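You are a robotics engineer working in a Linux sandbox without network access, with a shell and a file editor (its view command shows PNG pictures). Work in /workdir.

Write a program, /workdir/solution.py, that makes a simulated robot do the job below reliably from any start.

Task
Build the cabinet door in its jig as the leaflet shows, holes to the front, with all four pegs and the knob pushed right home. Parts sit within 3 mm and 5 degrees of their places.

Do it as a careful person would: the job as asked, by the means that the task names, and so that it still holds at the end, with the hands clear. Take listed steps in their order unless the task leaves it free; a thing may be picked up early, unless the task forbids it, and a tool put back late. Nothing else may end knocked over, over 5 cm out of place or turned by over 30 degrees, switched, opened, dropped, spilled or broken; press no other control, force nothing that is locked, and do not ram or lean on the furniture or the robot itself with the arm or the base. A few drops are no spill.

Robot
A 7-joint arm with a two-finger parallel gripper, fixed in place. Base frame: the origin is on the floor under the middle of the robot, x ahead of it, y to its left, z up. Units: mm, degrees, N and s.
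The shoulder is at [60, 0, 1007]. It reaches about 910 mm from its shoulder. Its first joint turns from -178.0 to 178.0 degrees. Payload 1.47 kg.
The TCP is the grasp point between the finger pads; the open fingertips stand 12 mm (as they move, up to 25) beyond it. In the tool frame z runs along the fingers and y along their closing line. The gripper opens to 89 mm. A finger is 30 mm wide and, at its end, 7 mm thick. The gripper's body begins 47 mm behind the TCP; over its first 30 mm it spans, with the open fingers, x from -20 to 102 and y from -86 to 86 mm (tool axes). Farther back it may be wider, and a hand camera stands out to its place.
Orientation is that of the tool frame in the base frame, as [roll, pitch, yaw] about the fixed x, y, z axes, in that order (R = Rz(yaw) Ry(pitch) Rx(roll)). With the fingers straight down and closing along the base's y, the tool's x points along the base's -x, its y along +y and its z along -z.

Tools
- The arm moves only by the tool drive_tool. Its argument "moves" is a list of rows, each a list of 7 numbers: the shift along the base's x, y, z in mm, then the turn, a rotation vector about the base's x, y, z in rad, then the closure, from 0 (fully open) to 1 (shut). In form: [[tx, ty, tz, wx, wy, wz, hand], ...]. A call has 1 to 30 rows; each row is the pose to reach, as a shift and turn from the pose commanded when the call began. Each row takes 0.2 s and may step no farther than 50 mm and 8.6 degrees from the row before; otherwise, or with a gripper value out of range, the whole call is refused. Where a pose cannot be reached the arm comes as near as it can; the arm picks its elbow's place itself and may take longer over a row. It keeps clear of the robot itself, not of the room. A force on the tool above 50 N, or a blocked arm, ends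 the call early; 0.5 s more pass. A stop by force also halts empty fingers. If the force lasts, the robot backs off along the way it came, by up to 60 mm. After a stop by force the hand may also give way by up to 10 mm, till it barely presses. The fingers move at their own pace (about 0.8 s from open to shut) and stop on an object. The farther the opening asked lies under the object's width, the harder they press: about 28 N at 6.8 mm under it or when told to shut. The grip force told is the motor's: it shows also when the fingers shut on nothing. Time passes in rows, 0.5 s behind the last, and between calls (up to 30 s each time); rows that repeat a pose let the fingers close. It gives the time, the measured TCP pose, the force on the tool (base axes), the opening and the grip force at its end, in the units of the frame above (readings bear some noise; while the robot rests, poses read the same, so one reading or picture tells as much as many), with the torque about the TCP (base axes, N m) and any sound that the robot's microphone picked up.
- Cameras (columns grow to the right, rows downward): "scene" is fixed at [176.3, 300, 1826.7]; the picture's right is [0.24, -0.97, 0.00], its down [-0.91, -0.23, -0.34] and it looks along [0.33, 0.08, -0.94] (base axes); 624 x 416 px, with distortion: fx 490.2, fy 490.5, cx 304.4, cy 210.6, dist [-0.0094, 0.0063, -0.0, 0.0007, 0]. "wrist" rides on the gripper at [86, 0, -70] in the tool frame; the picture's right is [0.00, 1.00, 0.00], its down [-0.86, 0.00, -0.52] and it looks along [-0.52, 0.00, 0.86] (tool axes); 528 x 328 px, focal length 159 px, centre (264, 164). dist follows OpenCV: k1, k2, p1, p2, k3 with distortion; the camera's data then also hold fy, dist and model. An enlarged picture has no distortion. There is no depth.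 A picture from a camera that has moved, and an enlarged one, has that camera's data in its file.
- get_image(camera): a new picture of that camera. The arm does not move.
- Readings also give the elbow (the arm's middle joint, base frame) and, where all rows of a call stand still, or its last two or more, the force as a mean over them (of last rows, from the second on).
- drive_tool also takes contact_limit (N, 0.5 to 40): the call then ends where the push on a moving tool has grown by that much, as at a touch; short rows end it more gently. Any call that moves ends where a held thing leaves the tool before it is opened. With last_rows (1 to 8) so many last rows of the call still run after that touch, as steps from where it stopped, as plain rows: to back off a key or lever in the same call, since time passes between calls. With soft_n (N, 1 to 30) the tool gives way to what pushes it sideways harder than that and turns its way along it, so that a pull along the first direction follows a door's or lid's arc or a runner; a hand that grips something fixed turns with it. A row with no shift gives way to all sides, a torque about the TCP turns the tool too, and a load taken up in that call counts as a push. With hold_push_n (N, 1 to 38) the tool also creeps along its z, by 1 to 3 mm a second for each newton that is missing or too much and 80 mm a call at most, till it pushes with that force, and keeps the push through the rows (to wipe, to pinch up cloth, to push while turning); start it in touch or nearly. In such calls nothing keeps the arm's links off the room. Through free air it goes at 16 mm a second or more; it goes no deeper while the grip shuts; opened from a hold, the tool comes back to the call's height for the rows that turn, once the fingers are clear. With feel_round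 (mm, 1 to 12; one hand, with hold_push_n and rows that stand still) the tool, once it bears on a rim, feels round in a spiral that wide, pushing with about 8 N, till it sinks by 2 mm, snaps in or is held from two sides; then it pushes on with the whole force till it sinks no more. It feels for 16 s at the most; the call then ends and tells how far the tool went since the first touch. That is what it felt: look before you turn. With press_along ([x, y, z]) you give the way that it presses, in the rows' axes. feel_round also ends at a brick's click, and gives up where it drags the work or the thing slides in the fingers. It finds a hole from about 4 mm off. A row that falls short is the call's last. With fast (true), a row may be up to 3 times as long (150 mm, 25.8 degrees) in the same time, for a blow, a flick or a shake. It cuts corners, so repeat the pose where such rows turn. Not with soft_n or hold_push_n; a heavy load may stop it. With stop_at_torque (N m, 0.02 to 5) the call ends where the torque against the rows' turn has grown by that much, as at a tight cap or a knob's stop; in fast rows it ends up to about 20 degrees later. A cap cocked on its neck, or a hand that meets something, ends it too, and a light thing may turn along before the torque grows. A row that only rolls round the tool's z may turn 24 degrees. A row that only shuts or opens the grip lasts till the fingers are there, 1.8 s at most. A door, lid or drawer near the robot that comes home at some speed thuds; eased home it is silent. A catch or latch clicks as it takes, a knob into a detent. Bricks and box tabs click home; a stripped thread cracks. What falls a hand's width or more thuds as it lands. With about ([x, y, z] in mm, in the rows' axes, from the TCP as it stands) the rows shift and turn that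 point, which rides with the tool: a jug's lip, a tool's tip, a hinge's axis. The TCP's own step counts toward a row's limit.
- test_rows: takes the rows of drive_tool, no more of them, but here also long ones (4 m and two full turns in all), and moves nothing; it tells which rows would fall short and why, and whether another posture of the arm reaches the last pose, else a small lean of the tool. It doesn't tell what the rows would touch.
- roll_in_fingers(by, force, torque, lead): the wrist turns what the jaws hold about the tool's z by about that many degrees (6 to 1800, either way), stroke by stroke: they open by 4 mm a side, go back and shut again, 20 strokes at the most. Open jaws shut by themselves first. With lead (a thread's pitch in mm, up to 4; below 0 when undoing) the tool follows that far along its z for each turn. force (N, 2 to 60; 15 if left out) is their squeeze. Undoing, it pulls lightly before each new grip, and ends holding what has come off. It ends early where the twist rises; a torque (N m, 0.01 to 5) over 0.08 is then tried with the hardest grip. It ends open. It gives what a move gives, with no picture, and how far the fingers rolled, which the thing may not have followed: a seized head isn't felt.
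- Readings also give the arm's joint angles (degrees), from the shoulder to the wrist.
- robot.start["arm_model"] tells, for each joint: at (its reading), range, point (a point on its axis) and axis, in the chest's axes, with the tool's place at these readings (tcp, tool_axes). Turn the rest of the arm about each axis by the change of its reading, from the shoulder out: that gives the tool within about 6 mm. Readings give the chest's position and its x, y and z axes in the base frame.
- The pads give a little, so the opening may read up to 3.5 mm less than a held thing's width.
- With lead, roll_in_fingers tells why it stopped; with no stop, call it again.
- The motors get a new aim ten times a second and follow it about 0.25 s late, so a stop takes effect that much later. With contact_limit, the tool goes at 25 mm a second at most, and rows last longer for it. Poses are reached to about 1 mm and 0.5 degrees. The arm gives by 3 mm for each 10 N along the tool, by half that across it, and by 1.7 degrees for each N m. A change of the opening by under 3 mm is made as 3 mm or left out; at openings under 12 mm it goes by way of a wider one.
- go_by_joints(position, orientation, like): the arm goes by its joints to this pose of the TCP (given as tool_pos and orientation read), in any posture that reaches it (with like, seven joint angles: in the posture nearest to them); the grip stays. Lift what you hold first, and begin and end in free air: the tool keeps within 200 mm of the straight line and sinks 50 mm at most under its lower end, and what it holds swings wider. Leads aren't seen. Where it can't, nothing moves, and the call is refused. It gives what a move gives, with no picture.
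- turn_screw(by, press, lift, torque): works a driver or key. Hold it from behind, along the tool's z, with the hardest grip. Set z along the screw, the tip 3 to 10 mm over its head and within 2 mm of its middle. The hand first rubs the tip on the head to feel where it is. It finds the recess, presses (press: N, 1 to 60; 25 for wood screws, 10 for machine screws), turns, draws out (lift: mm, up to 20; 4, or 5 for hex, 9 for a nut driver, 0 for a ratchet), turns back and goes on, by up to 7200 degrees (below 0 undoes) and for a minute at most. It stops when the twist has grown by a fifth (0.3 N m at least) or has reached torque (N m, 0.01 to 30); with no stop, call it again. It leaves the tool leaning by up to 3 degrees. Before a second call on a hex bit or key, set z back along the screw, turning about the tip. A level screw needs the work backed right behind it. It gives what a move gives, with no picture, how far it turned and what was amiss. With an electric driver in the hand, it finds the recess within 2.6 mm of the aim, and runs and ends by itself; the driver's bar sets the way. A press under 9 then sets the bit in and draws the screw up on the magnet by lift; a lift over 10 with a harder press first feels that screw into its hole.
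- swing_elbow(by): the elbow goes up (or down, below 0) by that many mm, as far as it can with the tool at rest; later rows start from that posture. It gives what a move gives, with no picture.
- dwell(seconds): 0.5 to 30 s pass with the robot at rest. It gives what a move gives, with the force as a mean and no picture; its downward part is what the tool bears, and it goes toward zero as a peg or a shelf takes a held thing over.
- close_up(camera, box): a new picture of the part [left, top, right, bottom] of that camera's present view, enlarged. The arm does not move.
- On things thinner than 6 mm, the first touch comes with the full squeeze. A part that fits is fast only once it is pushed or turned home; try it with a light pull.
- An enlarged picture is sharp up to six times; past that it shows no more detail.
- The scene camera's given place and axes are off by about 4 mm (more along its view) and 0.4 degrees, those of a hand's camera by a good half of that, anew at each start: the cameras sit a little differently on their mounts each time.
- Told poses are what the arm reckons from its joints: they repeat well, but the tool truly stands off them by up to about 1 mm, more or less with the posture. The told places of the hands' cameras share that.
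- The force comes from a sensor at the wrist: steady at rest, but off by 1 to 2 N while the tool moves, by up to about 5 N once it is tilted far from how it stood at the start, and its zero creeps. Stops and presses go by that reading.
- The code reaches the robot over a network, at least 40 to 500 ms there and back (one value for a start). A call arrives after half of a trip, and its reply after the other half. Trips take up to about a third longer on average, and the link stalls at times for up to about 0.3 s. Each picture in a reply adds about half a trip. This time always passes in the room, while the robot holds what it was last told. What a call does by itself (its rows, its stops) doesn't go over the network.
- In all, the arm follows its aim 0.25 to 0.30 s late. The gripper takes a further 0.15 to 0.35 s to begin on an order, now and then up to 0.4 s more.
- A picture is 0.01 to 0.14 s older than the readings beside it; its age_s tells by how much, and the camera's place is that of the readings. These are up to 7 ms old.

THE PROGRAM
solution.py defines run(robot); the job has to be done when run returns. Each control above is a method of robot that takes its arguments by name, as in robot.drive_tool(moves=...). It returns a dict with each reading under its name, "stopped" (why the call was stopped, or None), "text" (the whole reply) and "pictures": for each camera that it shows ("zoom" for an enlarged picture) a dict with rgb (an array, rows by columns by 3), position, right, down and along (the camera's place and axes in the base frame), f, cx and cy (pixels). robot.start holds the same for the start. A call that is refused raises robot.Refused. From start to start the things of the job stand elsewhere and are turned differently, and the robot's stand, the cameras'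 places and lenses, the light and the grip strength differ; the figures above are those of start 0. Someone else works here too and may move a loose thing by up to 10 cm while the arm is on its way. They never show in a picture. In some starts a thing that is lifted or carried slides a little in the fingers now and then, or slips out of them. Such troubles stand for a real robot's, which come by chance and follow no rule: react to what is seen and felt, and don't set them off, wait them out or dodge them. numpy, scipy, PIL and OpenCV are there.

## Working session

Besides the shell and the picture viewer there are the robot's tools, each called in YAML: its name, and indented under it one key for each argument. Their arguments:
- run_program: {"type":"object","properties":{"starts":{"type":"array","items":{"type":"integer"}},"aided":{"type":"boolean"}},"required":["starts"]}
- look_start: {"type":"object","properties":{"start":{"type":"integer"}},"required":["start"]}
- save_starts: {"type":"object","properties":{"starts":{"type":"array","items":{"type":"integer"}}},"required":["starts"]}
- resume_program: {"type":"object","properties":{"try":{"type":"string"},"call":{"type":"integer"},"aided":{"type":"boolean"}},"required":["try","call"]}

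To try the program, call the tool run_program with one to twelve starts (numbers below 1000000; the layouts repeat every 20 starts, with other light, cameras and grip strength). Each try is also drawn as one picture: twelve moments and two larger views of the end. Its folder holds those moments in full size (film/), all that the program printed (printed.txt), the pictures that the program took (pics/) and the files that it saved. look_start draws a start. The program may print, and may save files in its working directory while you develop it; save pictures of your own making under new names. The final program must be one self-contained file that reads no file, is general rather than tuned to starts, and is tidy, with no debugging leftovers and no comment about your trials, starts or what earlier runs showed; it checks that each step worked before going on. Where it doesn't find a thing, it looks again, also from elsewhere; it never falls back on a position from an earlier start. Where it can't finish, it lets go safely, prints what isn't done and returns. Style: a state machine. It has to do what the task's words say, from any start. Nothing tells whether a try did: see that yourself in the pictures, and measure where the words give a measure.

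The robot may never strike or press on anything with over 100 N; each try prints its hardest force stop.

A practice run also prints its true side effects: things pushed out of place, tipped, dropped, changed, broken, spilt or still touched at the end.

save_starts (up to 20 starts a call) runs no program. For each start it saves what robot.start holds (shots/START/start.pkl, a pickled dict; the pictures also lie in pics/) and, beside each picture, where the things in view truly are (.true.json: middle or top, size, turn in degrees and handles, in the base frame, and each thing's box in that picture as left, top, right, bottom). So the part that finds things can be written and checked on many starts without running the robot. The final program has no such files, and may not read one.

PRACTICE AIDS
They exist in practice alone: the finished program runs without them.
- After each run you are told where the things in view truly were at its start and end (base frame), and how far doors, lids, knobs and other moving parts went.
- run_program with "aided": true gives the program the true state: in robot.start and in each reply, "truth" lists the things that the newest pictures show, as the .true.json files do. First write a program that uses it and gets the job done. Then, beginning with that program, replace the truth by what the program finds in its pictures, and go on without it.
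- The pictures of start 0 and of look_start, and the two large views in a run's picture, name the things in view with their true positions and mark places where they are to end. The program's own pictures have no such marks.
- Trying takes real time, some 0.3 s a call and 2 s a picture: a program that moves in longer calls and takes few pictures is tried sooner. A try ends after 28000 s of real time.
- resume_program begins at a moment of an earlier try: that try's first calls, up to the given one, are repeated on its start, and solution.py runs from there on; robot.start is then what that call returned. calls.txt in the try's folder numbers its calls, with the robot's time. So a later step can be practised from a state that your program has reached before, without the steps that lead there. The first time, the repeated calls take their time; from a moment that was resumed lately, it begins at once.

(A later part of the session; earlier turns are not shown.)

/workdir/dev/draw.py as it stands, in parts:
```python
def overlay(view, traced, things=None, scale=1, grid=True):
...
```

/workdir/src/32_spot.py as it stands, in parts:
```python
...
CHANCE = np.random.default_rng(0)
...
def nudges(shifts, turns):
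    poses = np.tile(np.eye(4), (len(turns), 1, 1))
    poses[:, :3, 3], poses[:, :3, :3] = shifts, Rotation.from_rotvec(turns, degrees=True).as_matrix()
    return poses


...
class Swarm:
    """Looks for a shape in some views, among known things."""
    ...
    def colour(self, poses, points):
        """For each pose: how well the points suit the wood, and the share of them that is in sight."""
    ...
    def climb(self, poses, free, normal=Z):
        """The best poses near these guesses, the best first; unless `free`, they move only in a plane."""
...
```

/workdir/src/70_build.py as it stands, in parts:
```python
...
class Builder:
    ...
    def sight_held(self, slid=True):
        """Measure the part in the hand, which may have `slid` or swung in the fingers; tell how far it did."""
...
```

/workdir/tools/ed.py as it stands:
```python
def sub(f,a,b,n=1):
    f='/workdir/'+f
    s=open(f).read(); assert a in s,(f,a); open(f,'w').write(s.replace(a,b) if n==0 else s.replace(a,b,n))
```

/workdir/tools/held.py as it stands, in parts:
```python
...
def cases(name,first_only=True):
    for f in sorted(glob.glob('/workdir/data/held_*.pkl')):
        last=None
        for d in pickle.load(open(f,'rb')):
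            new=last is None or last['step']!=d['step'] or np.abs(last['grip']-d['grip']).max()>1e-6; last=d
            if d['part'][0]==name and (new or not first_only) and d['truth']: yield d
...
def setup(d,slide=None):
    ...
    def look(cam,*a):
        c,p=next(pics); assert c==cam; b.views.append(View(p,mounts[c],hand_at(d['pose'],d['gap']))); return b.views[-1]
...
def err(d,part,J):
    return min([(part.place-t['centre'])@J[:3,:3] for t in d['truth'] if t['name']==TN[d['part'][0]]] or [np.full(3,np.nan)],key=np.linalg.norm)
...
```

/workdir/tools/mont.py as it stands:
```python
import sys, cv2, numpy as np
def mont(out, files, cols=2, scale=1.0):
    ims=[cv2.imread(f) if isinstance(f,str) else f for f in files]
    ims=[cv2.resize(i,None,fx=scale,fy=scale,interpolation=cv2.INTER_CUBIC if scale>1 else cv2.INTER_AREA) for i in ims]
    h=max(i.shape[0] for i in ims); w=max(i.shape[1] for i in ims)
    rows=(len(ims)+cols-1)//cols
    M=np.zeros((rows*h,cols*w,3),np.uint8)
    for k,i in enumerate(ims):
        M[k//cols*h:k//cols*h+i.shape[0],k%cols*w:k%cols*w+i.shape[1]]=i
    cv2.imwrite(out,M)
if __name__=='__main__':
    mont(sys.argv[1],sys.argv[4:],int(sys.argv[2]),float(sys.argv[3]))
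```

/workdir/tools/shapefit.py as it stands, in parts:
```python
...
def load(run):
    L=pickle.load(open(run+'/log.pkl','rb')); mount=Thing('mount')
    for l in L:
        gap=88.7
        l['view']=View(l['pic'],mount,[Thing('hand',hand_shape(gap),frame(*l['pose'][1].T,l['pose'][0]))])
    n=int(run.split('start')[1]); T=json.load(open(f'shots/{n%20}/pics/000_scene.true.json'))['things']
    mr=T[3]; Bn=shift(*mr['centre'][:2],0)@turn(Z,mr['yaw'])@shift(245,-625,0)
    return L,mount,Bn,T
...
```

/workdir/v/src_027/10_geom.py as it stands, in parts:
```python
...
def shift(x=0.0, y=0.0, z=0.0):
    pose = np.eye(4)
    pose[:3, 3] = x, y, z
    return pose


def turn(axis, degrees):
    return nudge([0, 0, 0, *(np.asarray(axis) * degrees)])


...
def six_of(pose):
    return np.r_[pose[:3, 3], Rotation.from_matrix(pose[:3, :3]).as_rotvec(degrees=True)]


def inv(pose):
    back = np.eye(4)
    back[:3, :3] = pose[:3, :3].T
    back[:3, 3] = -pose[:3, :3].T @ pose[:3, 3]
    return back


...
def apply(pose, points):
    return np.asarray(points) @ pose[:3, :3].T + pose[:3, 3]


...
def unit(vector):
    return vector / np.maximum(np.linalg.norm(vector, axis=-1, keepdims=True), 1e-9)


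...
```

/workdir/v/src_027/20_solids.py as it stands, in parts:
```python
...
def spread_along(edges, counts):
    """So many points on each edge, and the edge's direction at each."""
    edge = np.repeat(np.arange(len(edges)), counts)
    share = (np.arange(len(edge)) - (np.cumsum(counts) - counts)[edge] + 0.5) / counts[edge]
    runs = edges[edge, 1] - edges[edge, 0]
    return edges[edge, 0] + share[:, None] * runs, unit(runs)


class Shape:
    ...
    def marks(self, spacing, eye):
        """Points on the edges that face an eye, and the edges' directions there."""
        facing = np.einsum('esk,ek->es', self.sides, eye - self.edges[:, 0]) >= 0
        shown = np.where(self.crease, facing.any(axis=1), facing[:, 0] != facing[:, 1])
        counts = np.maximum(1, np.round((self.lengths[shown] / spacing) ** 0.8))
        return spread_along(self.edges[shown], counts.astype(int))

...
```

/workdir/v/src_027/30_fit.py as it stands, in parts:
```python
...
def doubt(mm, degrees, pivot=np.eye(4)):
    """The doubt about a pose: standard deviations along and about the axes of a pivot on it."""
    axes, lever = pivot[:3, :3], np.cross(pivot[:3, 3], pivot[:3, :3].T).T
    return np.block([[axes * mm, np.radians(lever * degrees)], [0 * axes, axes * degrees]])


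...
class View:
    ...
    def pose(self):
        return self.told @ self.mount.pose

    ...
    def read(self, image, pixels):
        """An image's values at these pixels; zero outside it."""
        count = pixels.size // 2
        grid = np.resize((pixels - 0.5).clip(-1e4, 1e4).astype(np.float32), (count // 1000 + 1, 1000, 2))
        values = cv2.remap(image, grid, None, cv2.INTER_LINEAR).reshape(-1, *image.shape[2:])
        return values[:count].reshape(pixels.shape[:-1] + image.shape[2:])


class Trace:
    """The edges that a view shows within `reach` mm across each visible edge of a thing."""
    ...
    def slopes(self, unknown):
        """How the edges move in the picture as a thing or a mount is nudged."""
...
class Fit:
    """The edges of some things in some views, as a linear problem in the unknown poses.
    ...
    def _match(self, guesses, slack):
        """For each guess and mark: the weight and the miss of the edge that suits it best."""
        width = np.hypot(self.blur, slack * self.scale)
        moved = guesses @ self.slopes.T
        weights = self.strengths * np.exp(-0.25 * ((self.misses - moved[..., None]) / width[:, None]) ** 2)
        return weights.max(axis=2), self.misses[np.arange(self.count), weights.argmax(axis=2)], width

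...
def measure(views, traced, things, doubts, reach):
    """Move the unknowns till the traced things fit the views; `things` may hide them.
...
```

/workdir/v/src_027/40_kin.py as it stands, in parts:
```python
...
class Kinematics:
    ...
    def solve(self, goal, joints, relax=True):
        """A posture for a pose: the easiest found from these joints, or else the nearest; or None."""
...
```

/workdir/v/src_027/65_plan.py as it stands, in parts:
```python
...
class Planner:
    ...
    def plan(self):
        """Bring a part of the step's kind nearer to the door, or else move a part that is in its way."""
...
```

```bash
cd /workdir && cat dev/draw.py; cat tools/data.py; cat dev/trace.py; cat dev/fault.py; cat mk.sh
```

```text
def overlay(view, traced, things=None, scale=1, grid=True):
    im = cv2.resize(np.ascontiguousarray(view.rgb[..., ::-1]), None, fx=scale, fy=scale, interpolation=cv2.INTER_CUBIC)
    for t in traced:
        tr = Trace(view, t, things if things is not None else traced, 1.0)
        if not tr.count: continue
        w = (tr.strengths*np.exp(-0.25*(tr.offsets/tr.blur[:,None])**2)).max(1)
        for p, x in zip(tr.pixels, w):
            cv2.circle(im, tuple(int(round(c*16)) for c in (p*scale-0.5)), 16, (0,255,0) if x>0.3 else (0,0,255), -1, cv2.LINE_AA, 4)
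    return im
import pickle, glob, sys, time
sys.path.insert(0,'/workdir/tools')
from mont import mont
for f in sorted(glob.glob('/workdir/src/*.py'))+['/workdir/dev/draw.py']:
    exec(compile(open(f).read(),f,'exec'))
np.set_printoptions(precision=2,suppress=True,linewidth=160)
def load(s,run='006'):
    return pickle.load(open(f'/workdir/runs/{run}_start{s}/log.pkl','rb'))
STARTS=[1,6,7,8,10,12,14,17]
import json
def pics(run):
    out=[]
    for f in sorted(glob.glob(f'/workdir/runs/{run}/pics/*_zoom.json')):
        j=json.load(open(f)); j['rgb']=cv2.imread(f[:-4]+'png')[...,::-1]; out.append(j)
    return out
def record(run):
    out=[]
    for name in sorted(glob.glob(f'/workdir/runs/{run}/rec*.pkl')):
        f=open(name,'rb')
        try:
            while True: out.append(pickle.load(f))
        except EOFError: pass
    return out
class EndOfRecord(BaseException): pass
class Replay:
    class Refused(Exception): pass
    def __init__(self,run):
        r=record(run); self.start=r[0]; self.calls=r[1:]; self.k=0
    def __getattr__(self,name):
        def f(**a):
            if self.k>=len(self.calls): raise EndOfRecord()
            c,_,reply=self.calls[self.k]; self.k+=1
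            assert c==name,(self.k,c,name)
            return reply
        return f
# ======================= dev tracing (not part of the program) =======================
import pickle, time, traceback, sys, re
np.set_printoptions(precision=2, suppress=True, linewidth=200)
_RECS = [open('rec0.pkl', 'wb')]; _LOG = open('log.txt', 'w'); _B = [None]; _N = [0]; _CALLS = [0]; _TRUTH = [None]; _NOW = []; _VIEWS = []
NAMES = {id(v): k for k, v in list(globals().items()) if isinstance(v, Shape)}
TRUE_NAMES = {'HINGE_STILE': 'hinge stile', 'KNOB_STILE': 'knob stile', 'END_RAIL': 'end rail', 'MIDDLE_RAIL': 'middle rail', 'PANEL': 'door panel', 'PEG': 'square peg', 'KNOB': 'wooden knob'}
def _dump(x):
    if _RECS[-1].tell() > 33e6: _RECS.append(open('rec%d.pkl' % len(_RECS), 'wb'))
    pickle.dump(x, _RECS[-1]); _RECS[-1].flush()
def log(*a):
    print(*a, file=_LOG); _LOG.flush()
def _J():
    b = _B[0]
    return b.bench.jig.pose if b and b.bench else np.eye(4)
def _name(t):
    return NAMES.get(id(getattr(t, 'shape', None)), 'door')
def _truth(r):
    if r.get('truth'):
        J = _J(); old = _TRUTH[0] or set()
        now = {'%s %s y%.0f t%.0f' % (t['name'], apply(inv(J), t['centre']).round(1), (t['yaw'] - heading(J[:3, 0]) + 180) % 360 - 180, t.get('tilt', -1)) for t in r['truth'] if 'centre' in t}
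        for s in sorted(now - old): log('      TRUE', s)
        _TRUTH[0] = old | now
        _NOW.extend(t for t in r['truth'] if 'centre' in t)
def _err(part):
    c = [(part.place - t['centre']) @ _J()[:3, :3] for t in _NOW if t['name'] == TRUE_NAMES.get(_name(part))]
    if not c: return 'err ?'
    e = min(c, key=np.linalg.norm)
    return ('ERR %s' if np.linalg.norm(e) > 2.5 else 'err %s') % e.round(1)
_call = Arm.call
def call(self, control, **a):
    _CALLS[0] += 1
    r = _call(self, control, **a)
    J = _J()
    _dump((control, a, r if control == 'close_up' else {k: v for k, v in r.items() if k != 'pictures'}))
    if 'tool_pos' in r and control not in ('close_up', 'get_image'):
        extra = ''; del _NOW[:]; del _VIEWS[:]
        if control == 'drive_tool':
            m = np.array(a['moves'][-1]); extra = 'n%d %s r%.0f %s' % (len(a['moves']), (m[:3] @ J[:3, :3]).round(1), np.degrees(np.linalg.norm(m[3:6])), {k: v for k, v in a.items() if k != 'moves'} or '')
        known = ('time', 'tool_pos', 'orientation', 'ft_force', 'moment', 'finger_gap', 'gripper_force', 'joint angles', 'elbow', 'chest', 'mean', 'joints allow')
        text = ' / '.join(l for l in r['text'].splitlines() if not l.startswith(known))
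        text = re.sub('the force on the tool changed by as much as was asked[^/]*', 'touch ', text)
        log('   #%d t%.0f' % (_CALLS[0], r['time']), control[:5], extra, '->', apply(inv(J), r['tool_pos']).round(1), 'F', (np.array(r['ft_force']) @ J[:3, :3]).round().astype(int), 'gap', r['finger_gap'], text[:260], np.round(r['joint angles']).astype(int) if control != 'drive_tool' or 'reach' in text else '')
    _truth(r)
    return r
Arm.call = call
_look = Eyes.look
def look(self, *a, **k):
    _VIEWS.append(_look(self, *a, **k)); return _VIEWS[-1]
Eyes.look = look
def _draw(views, traced, things):
    _N[0] += 1
    ims = [overlay(v, traced, things) for v in views[:4]]
    h = max(i.shape[0] for i in ims)
    cv2.imwrite('m%03d.jpg' % _N[0], np.hstack([np.pad(i, ((0, h - i.shape[0]), (0, 0), (0, 0))) for i in ims]), [1, 92])
def _moved(u, p):
    J = _J()
    return '%s at %s d %s %s' % (_name(u), apply(inv(J), u.place).round(1), ((u.place - p[:3, 3]) @ J[:3, :3]).round(1), (six_of(u.pose @ inv(p))[3:] @ J[:3, :3]).round(1))
_sight = Builder.sight
def sight(self, part, *a, **k):
    p = part.pose; del _VIEWS[:]
    s = _sight(self, part, *a, **k); host = self.plan.berth.host
    _draw(_VIEWS, [part, host], [host] + [t for t in self.bench.things() if t not in self.bench.door and t.shape is not host.shape])
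    log('  M%03d sight %.2f' % (_N[0], s), _moved(part, p), _err(part), 'host', six_of(inv(self.plan.berth.nominal) @ host.pose).round(1), 'proud %.1f' % self.plan.berth.proud(part))
    return s
Builder.sight = sight
_confirm = Bench.confirm
def confirm(self, views, part):
    p = part.pose; del _RATED[:]
    s = _confirm(self, views, part)
    _draw(views, [part], self.things())
    log('  M%03d confirm' % _N[0], s, ' '.join(_RATED), _moved(part, p), _err(part))
    return s
Bench.confirm = confirm
_RATED = []
_examine = Swarm.examine
def examine(self, pose, level, **k):
    r, t = _examine(self, pose, level, **k); t.r = r; _RATED.append('%.0f%s' % (100 * r, '' if level else '/')); return r, t
Swarm.examine = examine
_take = Bench.take_stock
def take_stock(self, views):
    old = self.loose[:]
    _take(self, views)
    _draw([views[k] for k in (0, -3, -5, -2)], self.things(), self.things())
    log('  M%03d stock' % _N[0], len(self.loose), 'mounts', [six_of(m.pose).round(1) for m in _B[0].eyes.mounts.values()], 'MISSING %s' % [NAMES[id(k.shape)] for k in self.kinds.values() if self.missing(k)] if len(self.loose) + len(self.door) < 12 else '')
    for part in self.loose:
        if part not in old or 'ERR' in _err(part): log('  found' if part not in old else '  kept', _name(part), '%.2f' % part.r, six_of(inv(_J()) @ part.pose).round(), _err(part))
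Bench.take_stock = take_stock
_init = Builder.__init__
def init(self, robot):
    _init(self, robot); _B[0] = self; _dump(robot.start)
Builder.__init__ = init
def _wrap(name):
    f = getattr(Builder, name)
    @functools.wraps(f)
    def g(self, *a, **k):
        log('==', name, self.step.name if self.step else '', 'cpu %.0f' % time.process_time(),
            'grip w%d c%.0f gap %d %s %s' % (self.plan.grip.width, self.plan.grip.cost, self.plan.gap, (inv(_J()) @ self.plan.pick)[:3, 2].round(2), 'HOME' if self.plan.berth.final else 'perch') if name == 'grasp' else '')
        try: return f(self, *a, **k)
        except Trouble as t:
            log('!! TROUBLE', t); raise
        except Exception:
            log('!! CRASH', traceback.format_exc()); raise
    setattr(Builder, name, g)
for _n in 'find_jig calibrate survey approach grasp fit press check inspect recover finish give_up look_around carry release drag let_go feel_seated trace_slip'.split():
    if hasattr(Builder, _n): _wrap(_n)
# ======================= dev: own releases on the way, to test the recovery =======================
_F = {'rng': None, 'rows': None, 'todo': None}
def _frng(arm):
    if _F['rng'] is None:
        _F['rng'] = np.random.default_rng(int(np.asarray(arm.robot.start['pictures']['scene']['rgb']).sum()) % 100000 + FAULT_SEED)
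    return _F['rng']
FAULT_SEED = 0
def FAULT_STEPS(rng):
    return {int(rng.choice([0, 6])), int(rng.choice([1, 2, 3])), int(rng.choice([4, 5])), int(rng.choice([7, 8, 9, 10, 11, 11]))}
_carry = Builder.carry
@functools.wraps(_carry)
def carry(self):
    arm = self.arm; rng = _frng(arm)
    if _F['todo'] is None: _F['todo'] = FAULT_STEPS(rng)
    k = self.steps.index(self.step)
    if k in _F['todo']:
        _F['todo'].remove(k)
        rows = []
        real = (arm.aim, arm.joints, arm.pose)
        def follow(poses, limit=None):
            rows.extend(poses); arm.aim = poses[-1]; return True
        def nocall(*a, **k): raise StopIteration
        arm.follow, arm.call = follow, nocall
        try: self.go(self.plan.berth.porch @ inv(arm.in_hand))
        except StopIteration: pass
        finally: del arm.follow, arm.call
        arm.aim = real[0]
        n = int(rng.integers(1, len(rows) + 1))
        arm.follow(rows[:n])
        log('** own release of', self.step.name, 'at', apply(inv(_J()), arm.held.place).round(), n, len(rows))
        arm.held = None
        arm.set_gap(arm.gap + 8); arm.set_gap(0)
        raise Slip('own release')
    return _carry(self)
Builder.carry = carry
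#!/bin/sh
# ./mk.sh dev [extra files] -> traced build; ./mk.sh -> final build
cd /workdir
if [ "$1" = dev ]; then shift; cat src/*.py dev/draw.py dev/trace.py "$@" > solution.py; else cat src/*.py > solution.py; fi
python3 -m py_compile solution.py && rm -rf __pycache__
```

```bash
cd /workdir && cat > /tmp/v.py <<'E'
import sys; sys.argv=['x']
__name__='m'
exec(open('/workdir/tools/held.py').read())
ims=[]
for d in cases('PANEL'):
    if (d['run'],d['k']) in [('029_start152',183),('029_start154',176),('027_start122',138)]:
        b,part=setup(d); J=b.bench.jig.pose
        b.sight_held()
        row=[overlay(v,[part],[part,b.plan.berth.host]) for v in b.views]
        ims.append(np.hstack([np.pad(i,((0,416-i.shape[0]),(0,0),(0,0))) for i in row]))
cv2.imwrite('/tmp/a.png',np.vstack(ims))
E
OMP_NUM_THREADS=1 python3 /tmp/v.py
```

```text
(no output)
```

View /tmp/a.png

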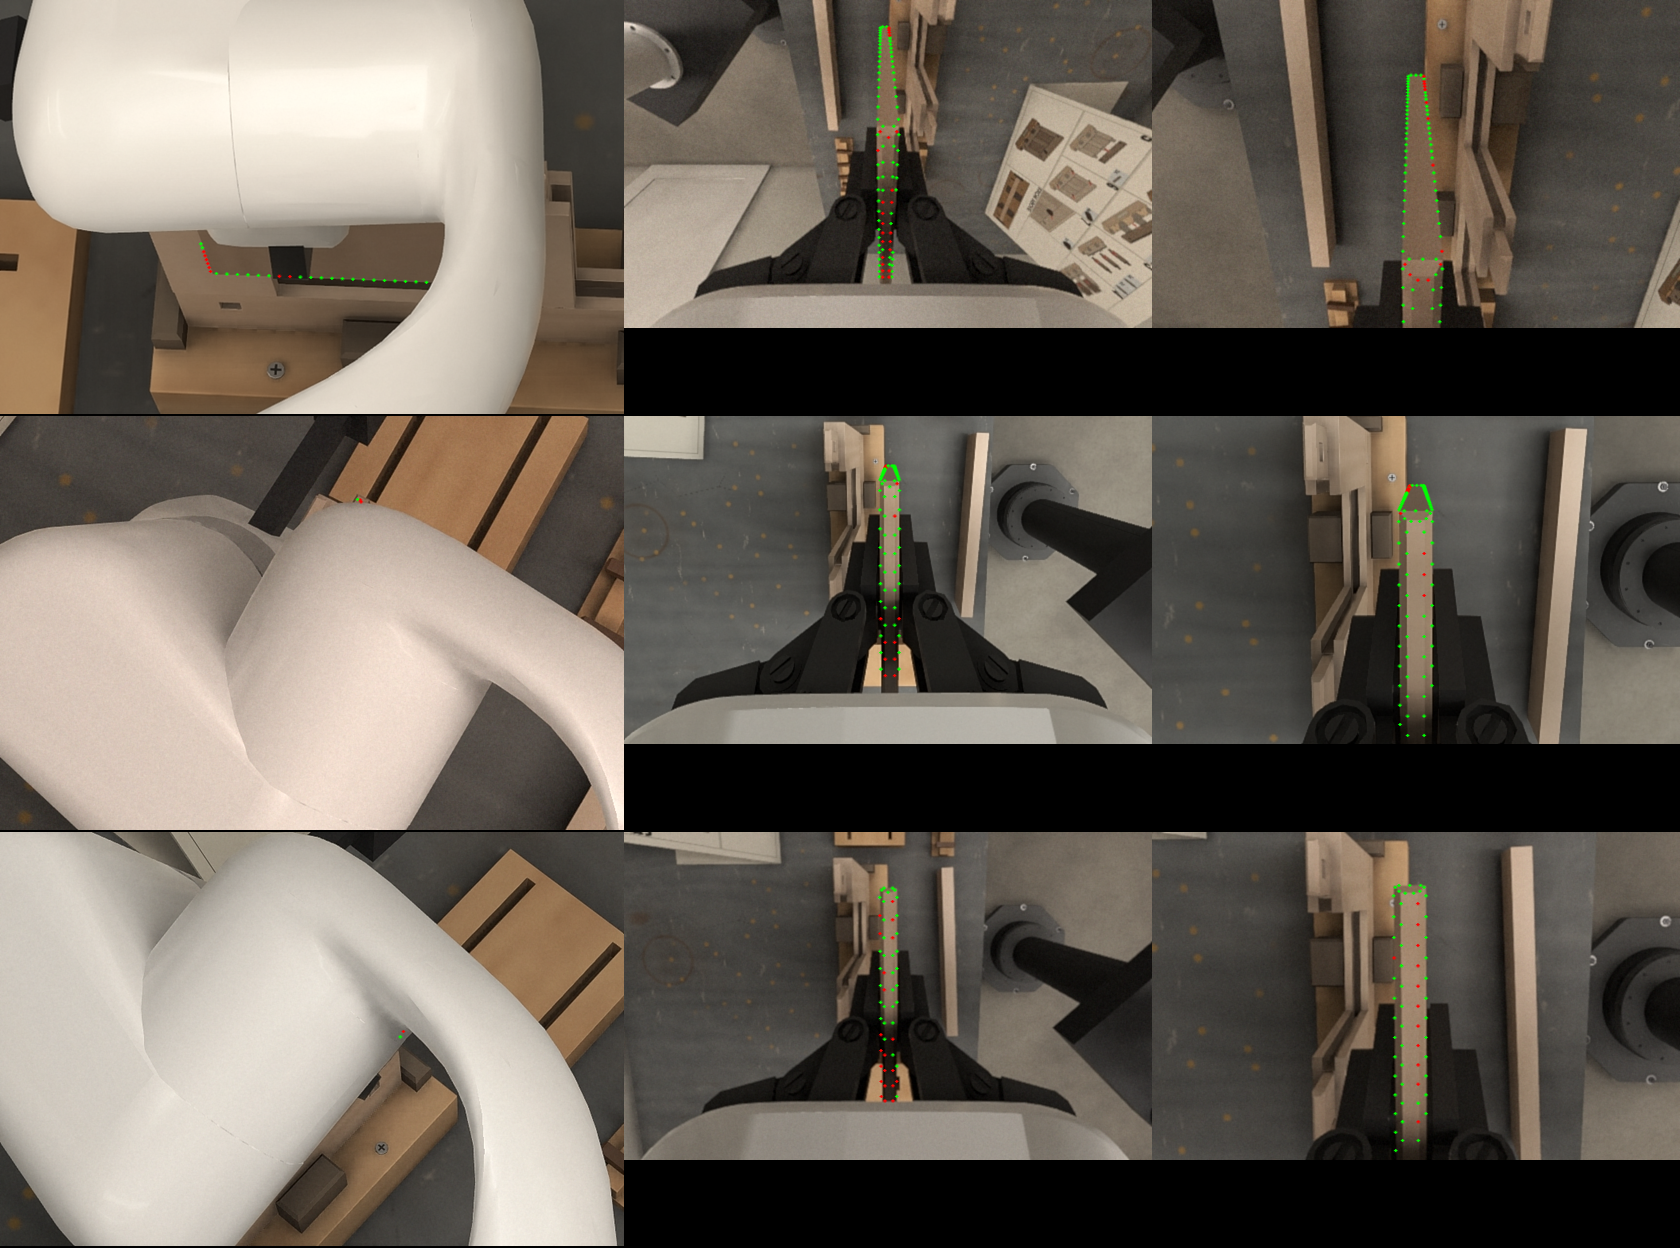

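```bash
cd /workdir && cat tools/slides.py; python3 tools/slides.py 2>&1 | tail -70
```

```text
import sys,re,glob
for f in sorted(sum([glob.glob(f'/workdir/runs/{a}*/log.txt') for a in sys.argv[1:]],[])):
    out=[];name='';n=0;state=''
    for l in open(f):
        if l.startswith('== '): state=l.split()[1]; name=' '.join(l.split(' cpu')[0].split()[2:]); n+=state=='grasp'
        m=re.search(r"sight .* d \[(.*?)\] \[(.*?)\]",l)
        if m and state=='carry':
            d=[float(x) for x in m[1].split()]; a=max(abs(float(x)) for x in m[2].split())
            if max(map(abs,d))>3.2 or a>3: out.append('%s %s %.0fd'%(name,[round(x) for x in d],a))
        if 'left the tool' in l and l.startswith('   #'): out.append('%s DROP'%name)
    if n: print(f.split('/')[-2],n,' | '.join(out))
```

```bash
cd /workdir && python3 tools/slides.py 02[5-9] 01[6-9] | grep '\[' | cut -c1-600; cat > tools/heldall.sh <<'E'
#!/bin/sh
export OMP_NUM_THREADS=1
for k in "$@"; do
 python3 tools/held.py $k 0 > /tmp/h0.txt 2>&1 & python3 tools/held.py $k ${S:-15} > /tmp/h1.txt 2>&1; wait
 echo "== $k"; tail -n ${N:-6} /tmp/h0.txt; echo "-- slid"; tail -n ${N:-6} /tmp/h1.txt
done
E
time N=1 sh tools/heldall.sh END_RAIL KNOB_STILE HINGE_STILE; N=1 S=4 sh tools/heldall.sh KNOB PEG
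```

```text
017_start0 14 left rail [0, 0, -5] 1d | lower left peg [-1, -1, -4] 11d | lower right peg [0, 4, 2] 0d
017_start12 13 right panel [-18, 0, -2] 17d
017_start14 7 hinge stile DROP | right rail [0, 0, -6] 1d | left panel [1, 0, -17] 0d
019_start19 12 upper right peg [0, 0, -1] 3d
019_start20 16 left panel [-13, 0, -7] 4d | left panel [8, -1, -2] 6d | right panel [-1, 0, -7] 0d | lower left peg [0, -5, 2] 1d | lower left peg [0, 4, -4] 2d
025_start42 10 hinge stile [8, 0, 0] 0d | left panel [2, 0, -36] 0d | right panel [5, 0, -18] 0d
025_start46 9 hinge stile [1, 5, -1] 0d | hinge stile [21, 0, 0] 0d | left panel [27, 0, -2] 2d
026_start103 12 middle rail [0, 0, -5] 0d
026_start112 13 right rail [0, 3, -4] 3d | knob stile DROP
026_start116 13 hinge stile DROP | right panel [1, 0, -4] 1d | knob DROP
026_start117 13 left rail [0, 0, -10] 0d | right panel [0, 0, -36] 2d | knob DROP
027_start100 12 left panel [-6, 0, -18] 4d
027_start116 12 right rail [0, 3, -4] 2d
027_start117 15 right rail [0, 0, -6] 0d | left panel DROP | knob [0, 0, -6] 7d | knob [0, -5, -6] 1d | knob [0, -7, -5] 0d
027_start123 12 upper left peg [0, 0, -2] 4d
028_start141 16 right rail [-1, -1, -6] 2d | lower left peg DROP | upper right peg DROP | knob DROP
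028_start145 16 left rail DROP | right rail [0, 0, -5] 2d | knob stile DROP | knob stile DROP | lower left peg [0, 1, -3] 4d
028_start146 12 left panel [0, 0, -5] 0d
028_start147 12 knob [0, 1, -4] 3d
028_start148 12 knob stile [2, 0, -13] 0d
028_start150 15 right rail DROP | right panel [-8, 0, -14] 21d | upper left peg DROP
028_start151 12 right rail [-1, 0, -11] 1d
029_start152 6 right rail [0, 0, -11] 0d | right panel [-6, 0, 7] 6d
029_start154 14 knob stile [-2, 0, -34] 0d | upper right peg [0, 1, -1] 4d
029_start157 14 left panel DROP | knob [0, 0, 4] 5d | knob DROP
029_start163 6 left panel DROP | left panel [2, 0, -12] 0d
== END_RAIL
60 mean [0.52 0.43 0.42] x>2: 0 x>4: 0
-- slid
60 mean [0.56 0.44 1.42] x>2: 0 x>4: 0
== KNOB_STILE
27 mean [0.7  0.42 0.61] x>2: 1 x>4: 0
-- slid
27 mean [0.7  0.41 0.58] x>2: 1 x>4: 0
== HINGE_STILE
29 mean [0.44 0.42 0.36] x>2: 0 x>4: 0
-- slid
29 mean [0.48 0.45 0.72] x>2: 0 x>4: 0
== KNOB
33 mean [0.51 0.53 0.39] x>2: 0 x>4: 0
-- slid
33 mean [0.51 0.72 0.38] x>2: 0 x>4: 0
== PEG
114 mean [0.57 0.65 0.43] x>2: 0 x>4: 0
-- slid
114 mean [0.57 0.96 0.75] x>2: 0 x>4: 0
real	1m1.408s
user	1m34.624s
sys	0m1.708s
```

```bash
cd /workdir && cp -r src v/src_029 && python3 - <<'E'
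exec(open('tools/ed.py').read())
sub('src/20_solids.py',"""        counts = np.maximum(1, np.round((self.lengths[shown] / spacing) ** 0.8))
        return spread_along(self.edges[shown], counts.astype(int))""","""        edges = self.edges[shown]
        lengths = np.linalg.norm(np.cross(edges[:, 1] - edges[:, 0], unit(edges.mean(axis=1) - eye)), axis=1)
        return spread_along(edges, np.maximum(1, np.round((lengths / spacing) ** 0.8)).astype(int))""")
E
N=14 sh tools/heldall.sh PANEL;  N=1 sh tools/heldall.sh END_RAIL KNOB_STILE HINGE_STILE; N=1 S=4 sh tools/heldall.sh KNOB PEG
```

```text
== PANEL
027_start129 140 before [-0.9  0.9  1. ] after [-2.1  0.5  2.3] tilt -0 cam [-86.  -0. 111.]
029_start152 183 before [-0.4 -0.3 -0.1] after [-0.1  0.1  3.6] tilt 24 cam [ 56.   0. 138.]
029_start152 277 before [-10.3   0.8   8.6] after [-10.3   0.1   8.6] tilt 32 cam [ 48.  -0. 138.]
59 mean [0.68 0.52 1.14] x>2: 2 x>4: 1
-- slid
027_start116 175 before [-0.8 -0.9 14.7] after [ 0.4 -0.5  3.5] tilt 16 cam [ 60.  -0. 121.]
027_start117 236 before [5.5 0.4 7.1] after [0.9 0.3 3.6] tilt 16 cam [ 60.   0. 121.]
027_start123 191 before [ 4.9 -0.4  7.9] after [-0.6 -0.2  5.7] tilt 0 cam [ 86.   0. 111.]
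027_start129 140 before [ 1.6  0.9 17.7] after [-1.8  0.5  4.8] tilt -0 cam [-86.  -0. 111.]
028_start141 140 before [-1.8  0.3 14.5] after [-0.9  0.5  4.7] tilt 0 cam [-86.   0. 111.]
028_start144 203 before [ 1.4 -0.3 15.3] after [ 0.7 -0.4  4.1] tilt 8 cam [ 74.  -0. 122.]
028_start150 170 before [ 0.5  0.5 10.1] after [-1.   0.8 11.2] tilt 0 cam [-86.  -0. 111.]
028_start151 141 before [ 1.2 -0.1 12.8] after [-3.7  1.5 10.6] tilt -0 cam [-86.   0. 111.]
029_start152 183 before [-4.5  0.4 11.2] after [-5.8  0.1  8. ] tilt 24 cam [ 56.   0. 138.]
029_start152 277 before [-12.9   0.9  25.4] after [-13.6   0.1  12.9] tilt 32 cam [ 48.  -0. 138.]
029_start154 145 before [-0.6  0.6 10.1] after [-2.7  0.5  1. ] tilt -32 cam [-106.    0.   53.]
029_start154 176 before [-5.2  0.6 18.7] after [-5.9 -0.1  8.2] tilt 24 cam [ 45.  -0. 138.]
029_start157 193 before [-3.5  0.1  7.3] after [ 0.1 -0.3  4.7] tilt 16 cam [ 60.   0. 121.]
59 mean [1.1  0.52 2.65] x>2: 5 x>4: 3
== END_RAIL
60 mean [0.5  0.43 0.4 ] x>2: 0 x>4: 0
-- slid
60 mean [0.55 0.45 1.23] x>2: 0 x>4: 0
== KNOB_STILE
27 mean [0.65 0.41 0.64] x>2: 2 x>4: 0
-- slid
27 mean [0.96 0.42 1.02] x>2: 1 x>4: 1
== HINGE_STILE
29 mean [0.42 0.44 0.49] x>2: 0 x>4: 0
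-- slid
29 mean [0.47 0.45 0.92] x>2: 0 x>4: 0
== KNOB
33 mean [0.5  0.5  0.41] x>2: 0 x>4: 0
-- slid
33 mean [0.5  0.54 0.41] x>2: 0 x>4: 0
== PEG
114 mean [0.56 0.59 0.43] x>2: 0 x>4: 0
-- slid
114 mean [0.56 0.9  0.68] x>2: 0 x>4: 0
```

```bash
cd /workdir && cat > tools/heldp.py <<'E'
# panels only: x error at the foot, turn error; heldp.py SLIDE [seed]
__name__='m'
exec(open('/workdir/tools/held.py').read())
size=float(sys.argv[1]); seed=int(sys.argv[2]) if len(sys.argv)>2 else 0; E=[]
for n,d in enumerate(cases('PANEL')):
    b,part=setup(d); J=b.bench.jig.pose
    if np.abs(err(d,part,J)).max()>1.6:
        d['in_hand']=inv(d['pose'])@d['result']; b,part=setup(d)
        if np.abs(err(d,part,J)).max()>2: continue
    ref=part.pose; rng=np.random.default_rng(n+1000*seed); s=None
    if size:
        up=d['pose'][2,:3]*[1,0,1]; s=shift(*(up*rng.uniform(.15,1)*size+rng.normal(size=3)*[1,0,1]*1.5))@shift(z=15)@turn(Y,rng.normal()*rng.choice([1,6]))@shift(z=-15)
    b,part=setup(d,s)
    try: b.sight_held()
    except Trouble as t: print(t)
    e=six_of(shift(z=62)@inv(ref)@part.pose@shift(z=-62))[[0,2,4]]; E.append(e)
    if abs(e[0])>2.5 or abs(e[1])>6: print(d['run'],d['k'],e.round(1),'tilt %.0f'%np.degrees(np.arcsin(d['pose'][2,0])),'cam',apply(inv(d['in_hand']),[86,0,-70]).round(),'scene',Trace(b.views[0],part,[],1).count)
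E=np.abs(E); print(len(E),'mean',E.mean(axis=0).round(2),'x>2.5:',(E[:,0]>2.5).sum(),'x>5:',(E[:,0]>5).sum(),'z>6:',(E[:,1]>6).sum())
E
cat > tools/hp.sh <<'E'
export OMP_NUM_THREADS=1
(python3 tools/heldp.py 0 > /tmp/h0.txt 2>&1;  python3 tools/heldp.py 30 2 > /tmp/h3.txt 2>&1) & (python3 tools/heldp.py 12 > /tmp/h1.txt 2>&1; python3 tools/heldp.py 30 1 > /tmp/h2.txt 2>&1); wait
for i in 0 1 2 3; do tail -n ${N:-1} /tmp/h$i.txt; done
E
N=12 sh tools/hp.sh; cp src/20_solids.py /tmp/20_new.py; cp v/src_029/20_solids.py src/; echo OLD; sh tools/hp.sh; cp /tmp/20_new.py src/20_solids.py
```

```text
53 mean [0.55 0.58 0.23] x>2.5: 0 x>5: 0 z>6: 0
026_start116 175 [ 2.7  2.1 -1.6] tilt -32 cam [106.   0.  63.] scene 69
026_start117 145 [1.1 6.6 0.7] tilt -32 cam [106.   0.  63.] scene 59
027_start122 138 [-6.2 14.6  7.5] tilt -0 cam [-86.  -0. 111.] scene 12
029_start152 153 [-2.8  1.2  1.2] tilt -32 cam [-106.   -0.   53.] scene 50
029_start152 183 [-15.    9.1   7.2] tilt 24 cam [ 56.   0. 138.] scene 7
029_start154 176 [-4.2  4.5  1.9] tilt 24 cam [ 44.   1. 138.] scene 2
53 mean [1.25 2.18 0.61] x>2.5: 5 x>5: 2 z>6: 3
026_start117 145 [ 4.   5.  -1.3] tilt -32 cam [106.   0.  63.] scene 61
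027_start122 138 [-6.5 21.3  4. ] tilt -0 cam [-86.  -0. 111.] scene 12
027_start132 174 [-0.8  6.1  0.1] tilt 24 cam [ 45.  -0. 138.] scene 37
027_start138 145 [-0.1 15.5  0.5] tilt 0 cam [-86.   0. 111.] scene 21
028_start145 204 [-1.  21.3  0.2] tilt -0 cam [ 86.   0. 111.] scene 42
028_start146 167 [-0.6 22.3  0.2] tilt 0 cam [-75.  -0. 111.] scene 32
028_start151 141 [-1.  29.   0.6] tilt -0 cam [-86.   0. 111.] scene 0
029_start154 176 [-4.3  5.   2. ] tilt 24 cam [ 44.   1. 138.] scene 2
029_start155 137 [-1.1 20.6  0.4] tilt -0 cam [-86.  -0. 111.] scene 37
029_start162 138 [ 0.1 23.5 -0. ] tilt -0 cam [-86.  -0. 111.] scene 33
53 mean [1.02 4.73 0.46] x>2.5: 3 x>5: 1 z>6: 8
027_start123 141 [-0.9 18.4  0.4] tilt -0 cam [-86.   0. 111.] scene 33
027_start132 174 [-0.8  6.1  0.1] tilt 24 cam [ 45.  -0. 138.] scene 37
027_start138 145 [ 0.6 22.2  0.1] tilt 0 cam [-86.   0. 111.] scene 21
028_start145 204 [-0.  22.4  0.1] tilt -0 cam [ 86.   0. 111.] scene 41
028_start150 201 [-3.5  1.8  0. ] tilt 24 cam [-93.  -1. 138.] scene 82
028_start151 141 [-5.7 21.1  2. ] tilt -0 cam [-86.   0. 111.] scene 0
029_start154 176 [-15.1   8.1   7.3] tilt 24 cam [ 44.   1. 138.] scene 0
029_start155 137 [-0.9 23.6  0.3] tilt -0 cam [-86.  -0. 111.] scene 35
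029_start162 167 [-5.1 26.9  3.5] tilt 0 cam [-75.   0. 111.] scene 0
53 mean [1.24 4.13 0.52] x>2.5: 4 x>5: 3 z>6: 8
OLD
53 mean [0.79 0.76 0.33] x>2.5: 1 x>5: 1 z>6: 1
53 mean [1.03 1.82 0.45] x>2.5: 3 x>5: 1 z>6: 1
53 mean [1.07 5.08 0.43] x>2.5: 3 x>5: 1 z>6: 12
53 mean [1.62 5.44 0.76] x>2.5: 8 x>5: 4 z>6: 13
```

```bash
cd /workdir && diff -r src v/src_029; cat tools/hp.sh
```

```text
diff -r src/20_solids.py v/src_029/20_solids.py
96,98c96,97
<         edges = self.edges[shown]
<         lengths = np.linalg.norm(np.cross(edges[:, 1] - edges[:, 0], unit(edges.mean(axis=1) - eye)), axis=1)
<         return spread_along(edges, np.maximum(1, np.round((lengths / spacing) ** 0.8)).astype(int))
---
>         counts = np.maximum(1, np.round((self.lengths[shown] / spacing) ** 0.8))
>         return spread_along(self.edges[shown], counts.astype(int))
export OMP_NUM_THREADS=1
(python3 tools/heldp.py 0 > /tmp/h0.txt 2>&1;  python3 tools/heldp.py 30 2 > /tmp/h3.txt 2>&1) & (python3 tools/heldp.py 12 > /tmp/h1.txt 2>&1; python3 tools/heldp.py 30 1 > /tmp/h2.txt 2>&1); wait
for i in 0 1 2 3; do tail -n ${N:-1} /tmp/h$i.txt; done
```

```bash
cd /workdir && cat > /tmp/hyp.py <<'E'
# collect hypotheses with features
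__name__='m'
exec(open('/workdir/tools/held.py').read())
_settle=Fit.settle
def settle(self,guesses,slacks,prior):
    g=_settle(self,guesses,slacks,prior)
    w=self._match(g[None],0)[0][0]; f=self.foremost
    # slopes in the unit doubt
    S=list(self.doubts.values())[0]
    told=(self.slopes[:,:6]/self.blur[:,None])[f]@np.linalg.solve(S,self.REF); w=w[f]
    ev=linalg.eigvalsh(told.T*w@told+0.5*np.eye(6),told.T@told+np.eye(6))
    self.feat=dict(ev=ev,n=f.sum(),sum=w.sum(),share=self.share)
    return g
Fit.settle=settle
out=[]
size=float(sys.argv[1]); seed=int(sys.argv[2])
for n,d in enumerate(cases('PANEL')):
    b,part=setup(d); J=b.bench.jig.pose
    if np.abs(err(d,part,J)).max()>1.6:
        d['in_hand']=inv(d['pose'])@d['result']; b,part=setup(d)
        if np.abs(err(d,part,J)).max()>2: continue
    ref=part.pose; rng=np.random.default_rng(n+1000*seed); s=None
    if size:
        up=d['pose'][2,:3]*[1,0,1]; s=shift(*(up*rng.uniform(.15,1)*size+rng.normal(size=3)*[1,0,1]*1.))@shift(z=15)@turn(Y,rng.normal()*rng.choice([0.7,6]))@shift(z=-15)
    b,part=setup(d,s); self=b; arm=b.arm
    bench, berth, expected = self.bench, self.plan.berth, part.pose
    depths = apply(inv(berth.host.pose), part.corners) @ berth.way
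    views=[b.eyes.look(c) for c in ('scene','wrist','wrist')]
    scene, things = views[0], [thing for thing in bench.things(but=part) if thing not in bench.door and thing.shape is not berth.host.shape] + [berth.host]
    pads=inv(arm.in_hand) @ shift(z=15); Fit.REF=doubt([1,.3,1],[.3,1,.3],pads)
    H=[]
    def attempt(name,pose, spread, reach):
        part.pose, berth.host.pose, scene.mount = pose, berth.nominal, copy.copy(self.eyes.mounts['scene'])
        doubts = {part: spread, berth.host: doubt([0.9, 0.5, 0.6], [0.6, 0.05, 0.1], shift(z=60)), scene.mount: doubt(1.2, 0.1, inv(scene.pose) @ pose)}
        f=measure(views, [part, berth.host], [part, *things], doubts, reach)
        H.append(dict(f.feat,name=name,e=six_of(shift(z=62)@inv(ref)@part.pose@shift(z=-62))[[0,2,4]],d=six_of(inv(expected@shift(*pads[:3,3]))@part.pose@shift(*pads[:3,3]))[[0,2,4]],pose=part.pose))
    unsure=doubt([4, 0.5, 4], [0.3, 3, 0.3], pads)
    attempt('sure',expected,doubt(0.35, 0.25, pads),5)
    attempt('unsure',expected,unsure,15)
    for k in (7,17,27,37): attempt('down',shift(z=-k)@expected,doubt([.8,.4,4],[.25,1,.25],shift(*pads[:3,3])),9)
    swarm = Swarm(views, part.shape, things)
    steps = 14 * CHANCE.normal(size=(2, 3000, 3))
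    poses = shift(z=-12)@expected @ pads @ nudges(steps[0] * (X + Z), steps[1] * Y) @ inv(pads)
    for p in swarm.climb(poses, False, arm.pose[:3, 1])[:4]: attempt('stray',p,unsure/2,7.5)
    for h,c in zip(H,swarm.colour(np.array([h['pose'] for h in H]),swarm.inner)[0]): h['colour']=c
    out.append((d['run'],d['k'],H))
pickle.dump(out,open(f'/tmp/hyp_{int(size)}_{seed}.pkl','wb'))
E
export OMP_NUM_THREADS=1; time ( (python3 /tmp/hyp.py 0 0; python3 /tmp/hyp.py 30 1) & (python3 /tmp/hyp.py 12 0; python3 /tmp/hyp.py 30 2); wait)
```

```text
real	3m23.375s
user	6m39.540s
sys	0m2.366s
```

```bash
cd /workdir && cat > /tmp/ana.py <<'E'
import pickle,numpy as np
np.set_printoptions(precision=2,suppress=True,linewidth=160)
S=[pickle.load(open(f'/tmp/hyp_{n}.pkl','rb')) for n in ('0_0','12_0','30_1','30_2')]
def ev(name,score,show=False):
    r=[]
    for s in S:
        E=[]
        for run,k,H in s:
            h=max(H,key=score); E.append(h['e'])
            if show and (abs(h['e'][0])>2.5 or abs(h['e'][1])>6):
                g=min(H,key=lambda h:np.abs(h['e']*[2,1,1]).sum())
                print(run,k,*[(x['name'],x['e'].round(1).tolist(),round(x['share'],2),round(x['ev'][0],2),int(x['n']),round(float(x['colour']),2)) for x in (h,g)])
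        E=np.abs(E); r.append('%d/%d/%d (%.2f)'%((E[:,0]>2.5).sum(),(E[:,0]>5).sum(),(E[:,1]>6).sum(),E[:,0].mean()))
    print(name,*r,sep=' | ')
ev('oracle',lambda h:-np.abs(h['e']*[2,1,1]).sum())
for P in ({'sure':1.03,'unsure':1,'down':0,'stray':0},{'sure':1.03,'unsure':1,'down':1,'stray':0},{'sure':1.03,'unsure':1,'down':0,'stray':1},{'sure':1.03,'unsure':.97,'down':1,'stray':.95},{'sure':1.05,'unsure':.93,'down':1,'stray':.85}):
    print(P)
    ev('share',lambda h:h['share']*P[h['name']])
    ev('supp',lambda h:(2*h['share']+h['ev'][0])*P[h['name']])
    ev('supp4',lambda h:(4*h['share']+h['ev'][0])*P[h['name']])
    ev('evmean',lambda h:(h['ev'].mean())*P[h['name']])
    ev('share+ev',lambda h:(h['share']+h['ev'].mean())*P[h['name']])
    ev('supp col',lambda h:(2*h['share']+h['ev'][0])*P[h['name']]*(.3+h['colour']))
    ev('share col',lambda h:(h['share'])*P[h['name']]*(.3+h['colour']))
    ev('sum/(n+40)',lambda h:(h['sum']/(h['n']+40))*P[h['name']])
E
python3 /tmp/ana.py
```

```text
oracle | 0/0/0 (0.47) | 1/1/0 (0.84) | 0/0/0 (0.65) | 2/1/0 (0.75)
{'sure': 1.03, 'unsure': 1, 'down': 0, 'stray': 0}
share | 0/0/0 (0.59) | 8/2/5 (1.51) | 8/5/20 (2.04) | 14/8/29 (2.81)
supp | 0/0/0 (0.57) | 8/2/5 (1.51) | 8/6/20 (2.09) | 14/8/29 (2.80)
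supp4 | 0/0/0 (0.58) | 8/2/5 (1.51) | 8/6/20 (2.11) | 14/8/29 (2.81)
evmean | 0/0/0 (0.58) | 8/2/5 (1.52) | 8/6/20 (2.09) | 14/8/29 (2.77)
share+ev | 0/0/0 (0.58) | 8/2/5 (1.51) | 8/6/20 (2.09) | 14/8/29 (2.81)
supp col | 0/0/0 (0.58) | 8/2/5 (1.51) | 8/6/20 (2.09) | 14/8/29 (2.81)
share col | 0/0/0 (0.55) | 8/2/5 (1.51) | 8/5/20 (2.04) | 14/8/29 (2.82)
sum/(n+40) | 0/0/0 (0.59) | 8/2/5 (1.51) | 8/5/20 (2.04) | 14/8/29 (2.81)
{'sure': 1.03, 'unsure': 1, 'down': 1, 'stray': 0}
share | 0/0/0 (0.58) | 6/3/3 (1.51) | 6/4/7 (1.83) | 12/7/8 (2.56)
supp | 0/0/0 (0.59) | 8/2/4 (1.50) | 6/4/7 (1.87) | 12/8/8 (2.58)
supp4 | 0/0/0 (0.59) | 7/2/4 (1.44) | 6/4/7 (1.85) | 12/7/8 (2.58)
evmean | 0/0/0 (0.58) | 7/2/3 (1.38) | 7/5/6 (2.09) | 12/7/7 (2.66)
share+ev | 0/0/0 (0.58) | 7/2/3 (1.39) | 6/4/5 (1.87) | 12/7/8 (2.55)
supp col | 0/0/0 (0.61) | 7/2/3 (1.40) | 5/3/6 (1.63) | 12/7/6 (2.48)
share col | 0/0/0 (0.55) | 6/2/3 (1.37) | 5/3/6 (1.62) | 12/7/7 (2.53)
sum/(n+40) | 0/0/0 (0.58) | 6/3/3 (1.51) | 6/4/5 (1.89) | 12/7/8 (2.56)
{'sure': 1.03, 'unsure': 1, 'down': 0, 'stray': 1}
share | 0/0/0 (0.63) | 1/1/2 (0.97) | 3/2/2 (1.20) | 4/3/4 (1.35)
supp | 1/1/0 (0.69) | 1/1/1 (0.98) | 2/2/1 (0.92) | 4/3/3 (1.35)
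supp4 | 1/1/0 (0.71) | 1/1/1 (1.00) | 1/1/1 (0.83) | 4/3/3 (1.36)
evmean | 1/1/0 (0.69) | 2/1/1 (1.00) | 2/2/1 (0.93) | 4/3/4 (1.33)
share+ev | 0/0/0 (0.60) | 1/1/1 (0.96) | 1/1/1 (0.82) | 4/3/4 (1.34)
supp col | 1/1/0 (0.70) | 1/1/1 (0.97) | 1/1/1 (0.82) | 4/3/3 (1.36)
share col | 0/0/0 (0.63) | 1/1/1 (0.99) | 3/2/2 (1.20) | 4/3/2 (1.22)
sum/(n+40) | 0/0/0 (0.61) | 1/1/2 (0.97) | 2/1/1 (0.87) | 4/3/4 (1.35)
{'sure': 1.03, 'unsure': 0.97, 'down': 1, 'stray': 0.95}
share | 0/0/0 (0.51) | 1/1/1 (0.96) | 0/0/1 (0.67) | 4/3/4 (1.35)
supp | 0/0/0 (0.58) | 1/1/1 (1.05) | 1/1/1 (0.84) | 3/3/3 (1.24)
supp4 | 0/0/0 (0.57) | 1/1/1 (0.99) | 1/1/1 (0.83) | 3/3/3 (1.25)
evmean | 0/0/0 (0.58) | 2/1/1 (0.94) | 0/0/1 (0.68) | 3/2/3 (1.13)
share+ev | 0/0/0 (0.56) | 1/1/1 (0.93) | 0/0/0 (0.65) | 4/3/4 (1.33)
supp col | 0/0/0 (0.59) | 1/1/1 (0.97) | 0/0/0 (0.68) | 2/2/1 (1.04)
share col | 0/0/0 (0.52) | 1/1/1 (0.96) | 0/0/0 (0.67) | 3/3/2 (1.26)
sum/(n+40) | 0/0/0 (0.52) | 1/1/1 (0.96) | 0/0/0 (0.66) | 4/3/4 (1.35)
{'sure': 1.05, 'unsure': 0.93, 'down': 1, 'stray': 0.85}
share | 0/0/0 (0.49) | 1/1/1 (1.01) | 1/0/1 (0.72) | 4/2/3 (1.21)
supp | 0/0/0 (0.55) | 2/1/1 (1.11) | 1/0/0 (0.75) | 3/2/3 (1.14)
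supp4 | 0/0/0 (0.54) | 1/1/1 (1.04) | 1/0/0 (0.74) | 3/2/3 (1.15)
evmean | 0/0/0 (0.55) | 3/1/1 (1.03) | 1/0/1 (0.72) | 3/2/2 (1.11)
share+ev | 0/0/0 (0.52) | 1/1/1 (0.99) | 1/0/0 (0.70) | 3/2/3 (1.11)
supp col | 0/0/0 (0.55) | 1/1/1 (1.02) | 0/0/0 (0.66) | 3/2/2 (1.14)
share col | 0/0/0 (0.50) | 1/1/1 (0.96) | 0/0/1 (0.63) | 3/2/2 (1.14)
sum/(n+40) | 0/0/0 (0.49) | 1/1/1 (1.02) | 1/0/0 (0.71) | 3/2/3 (1.13)
```

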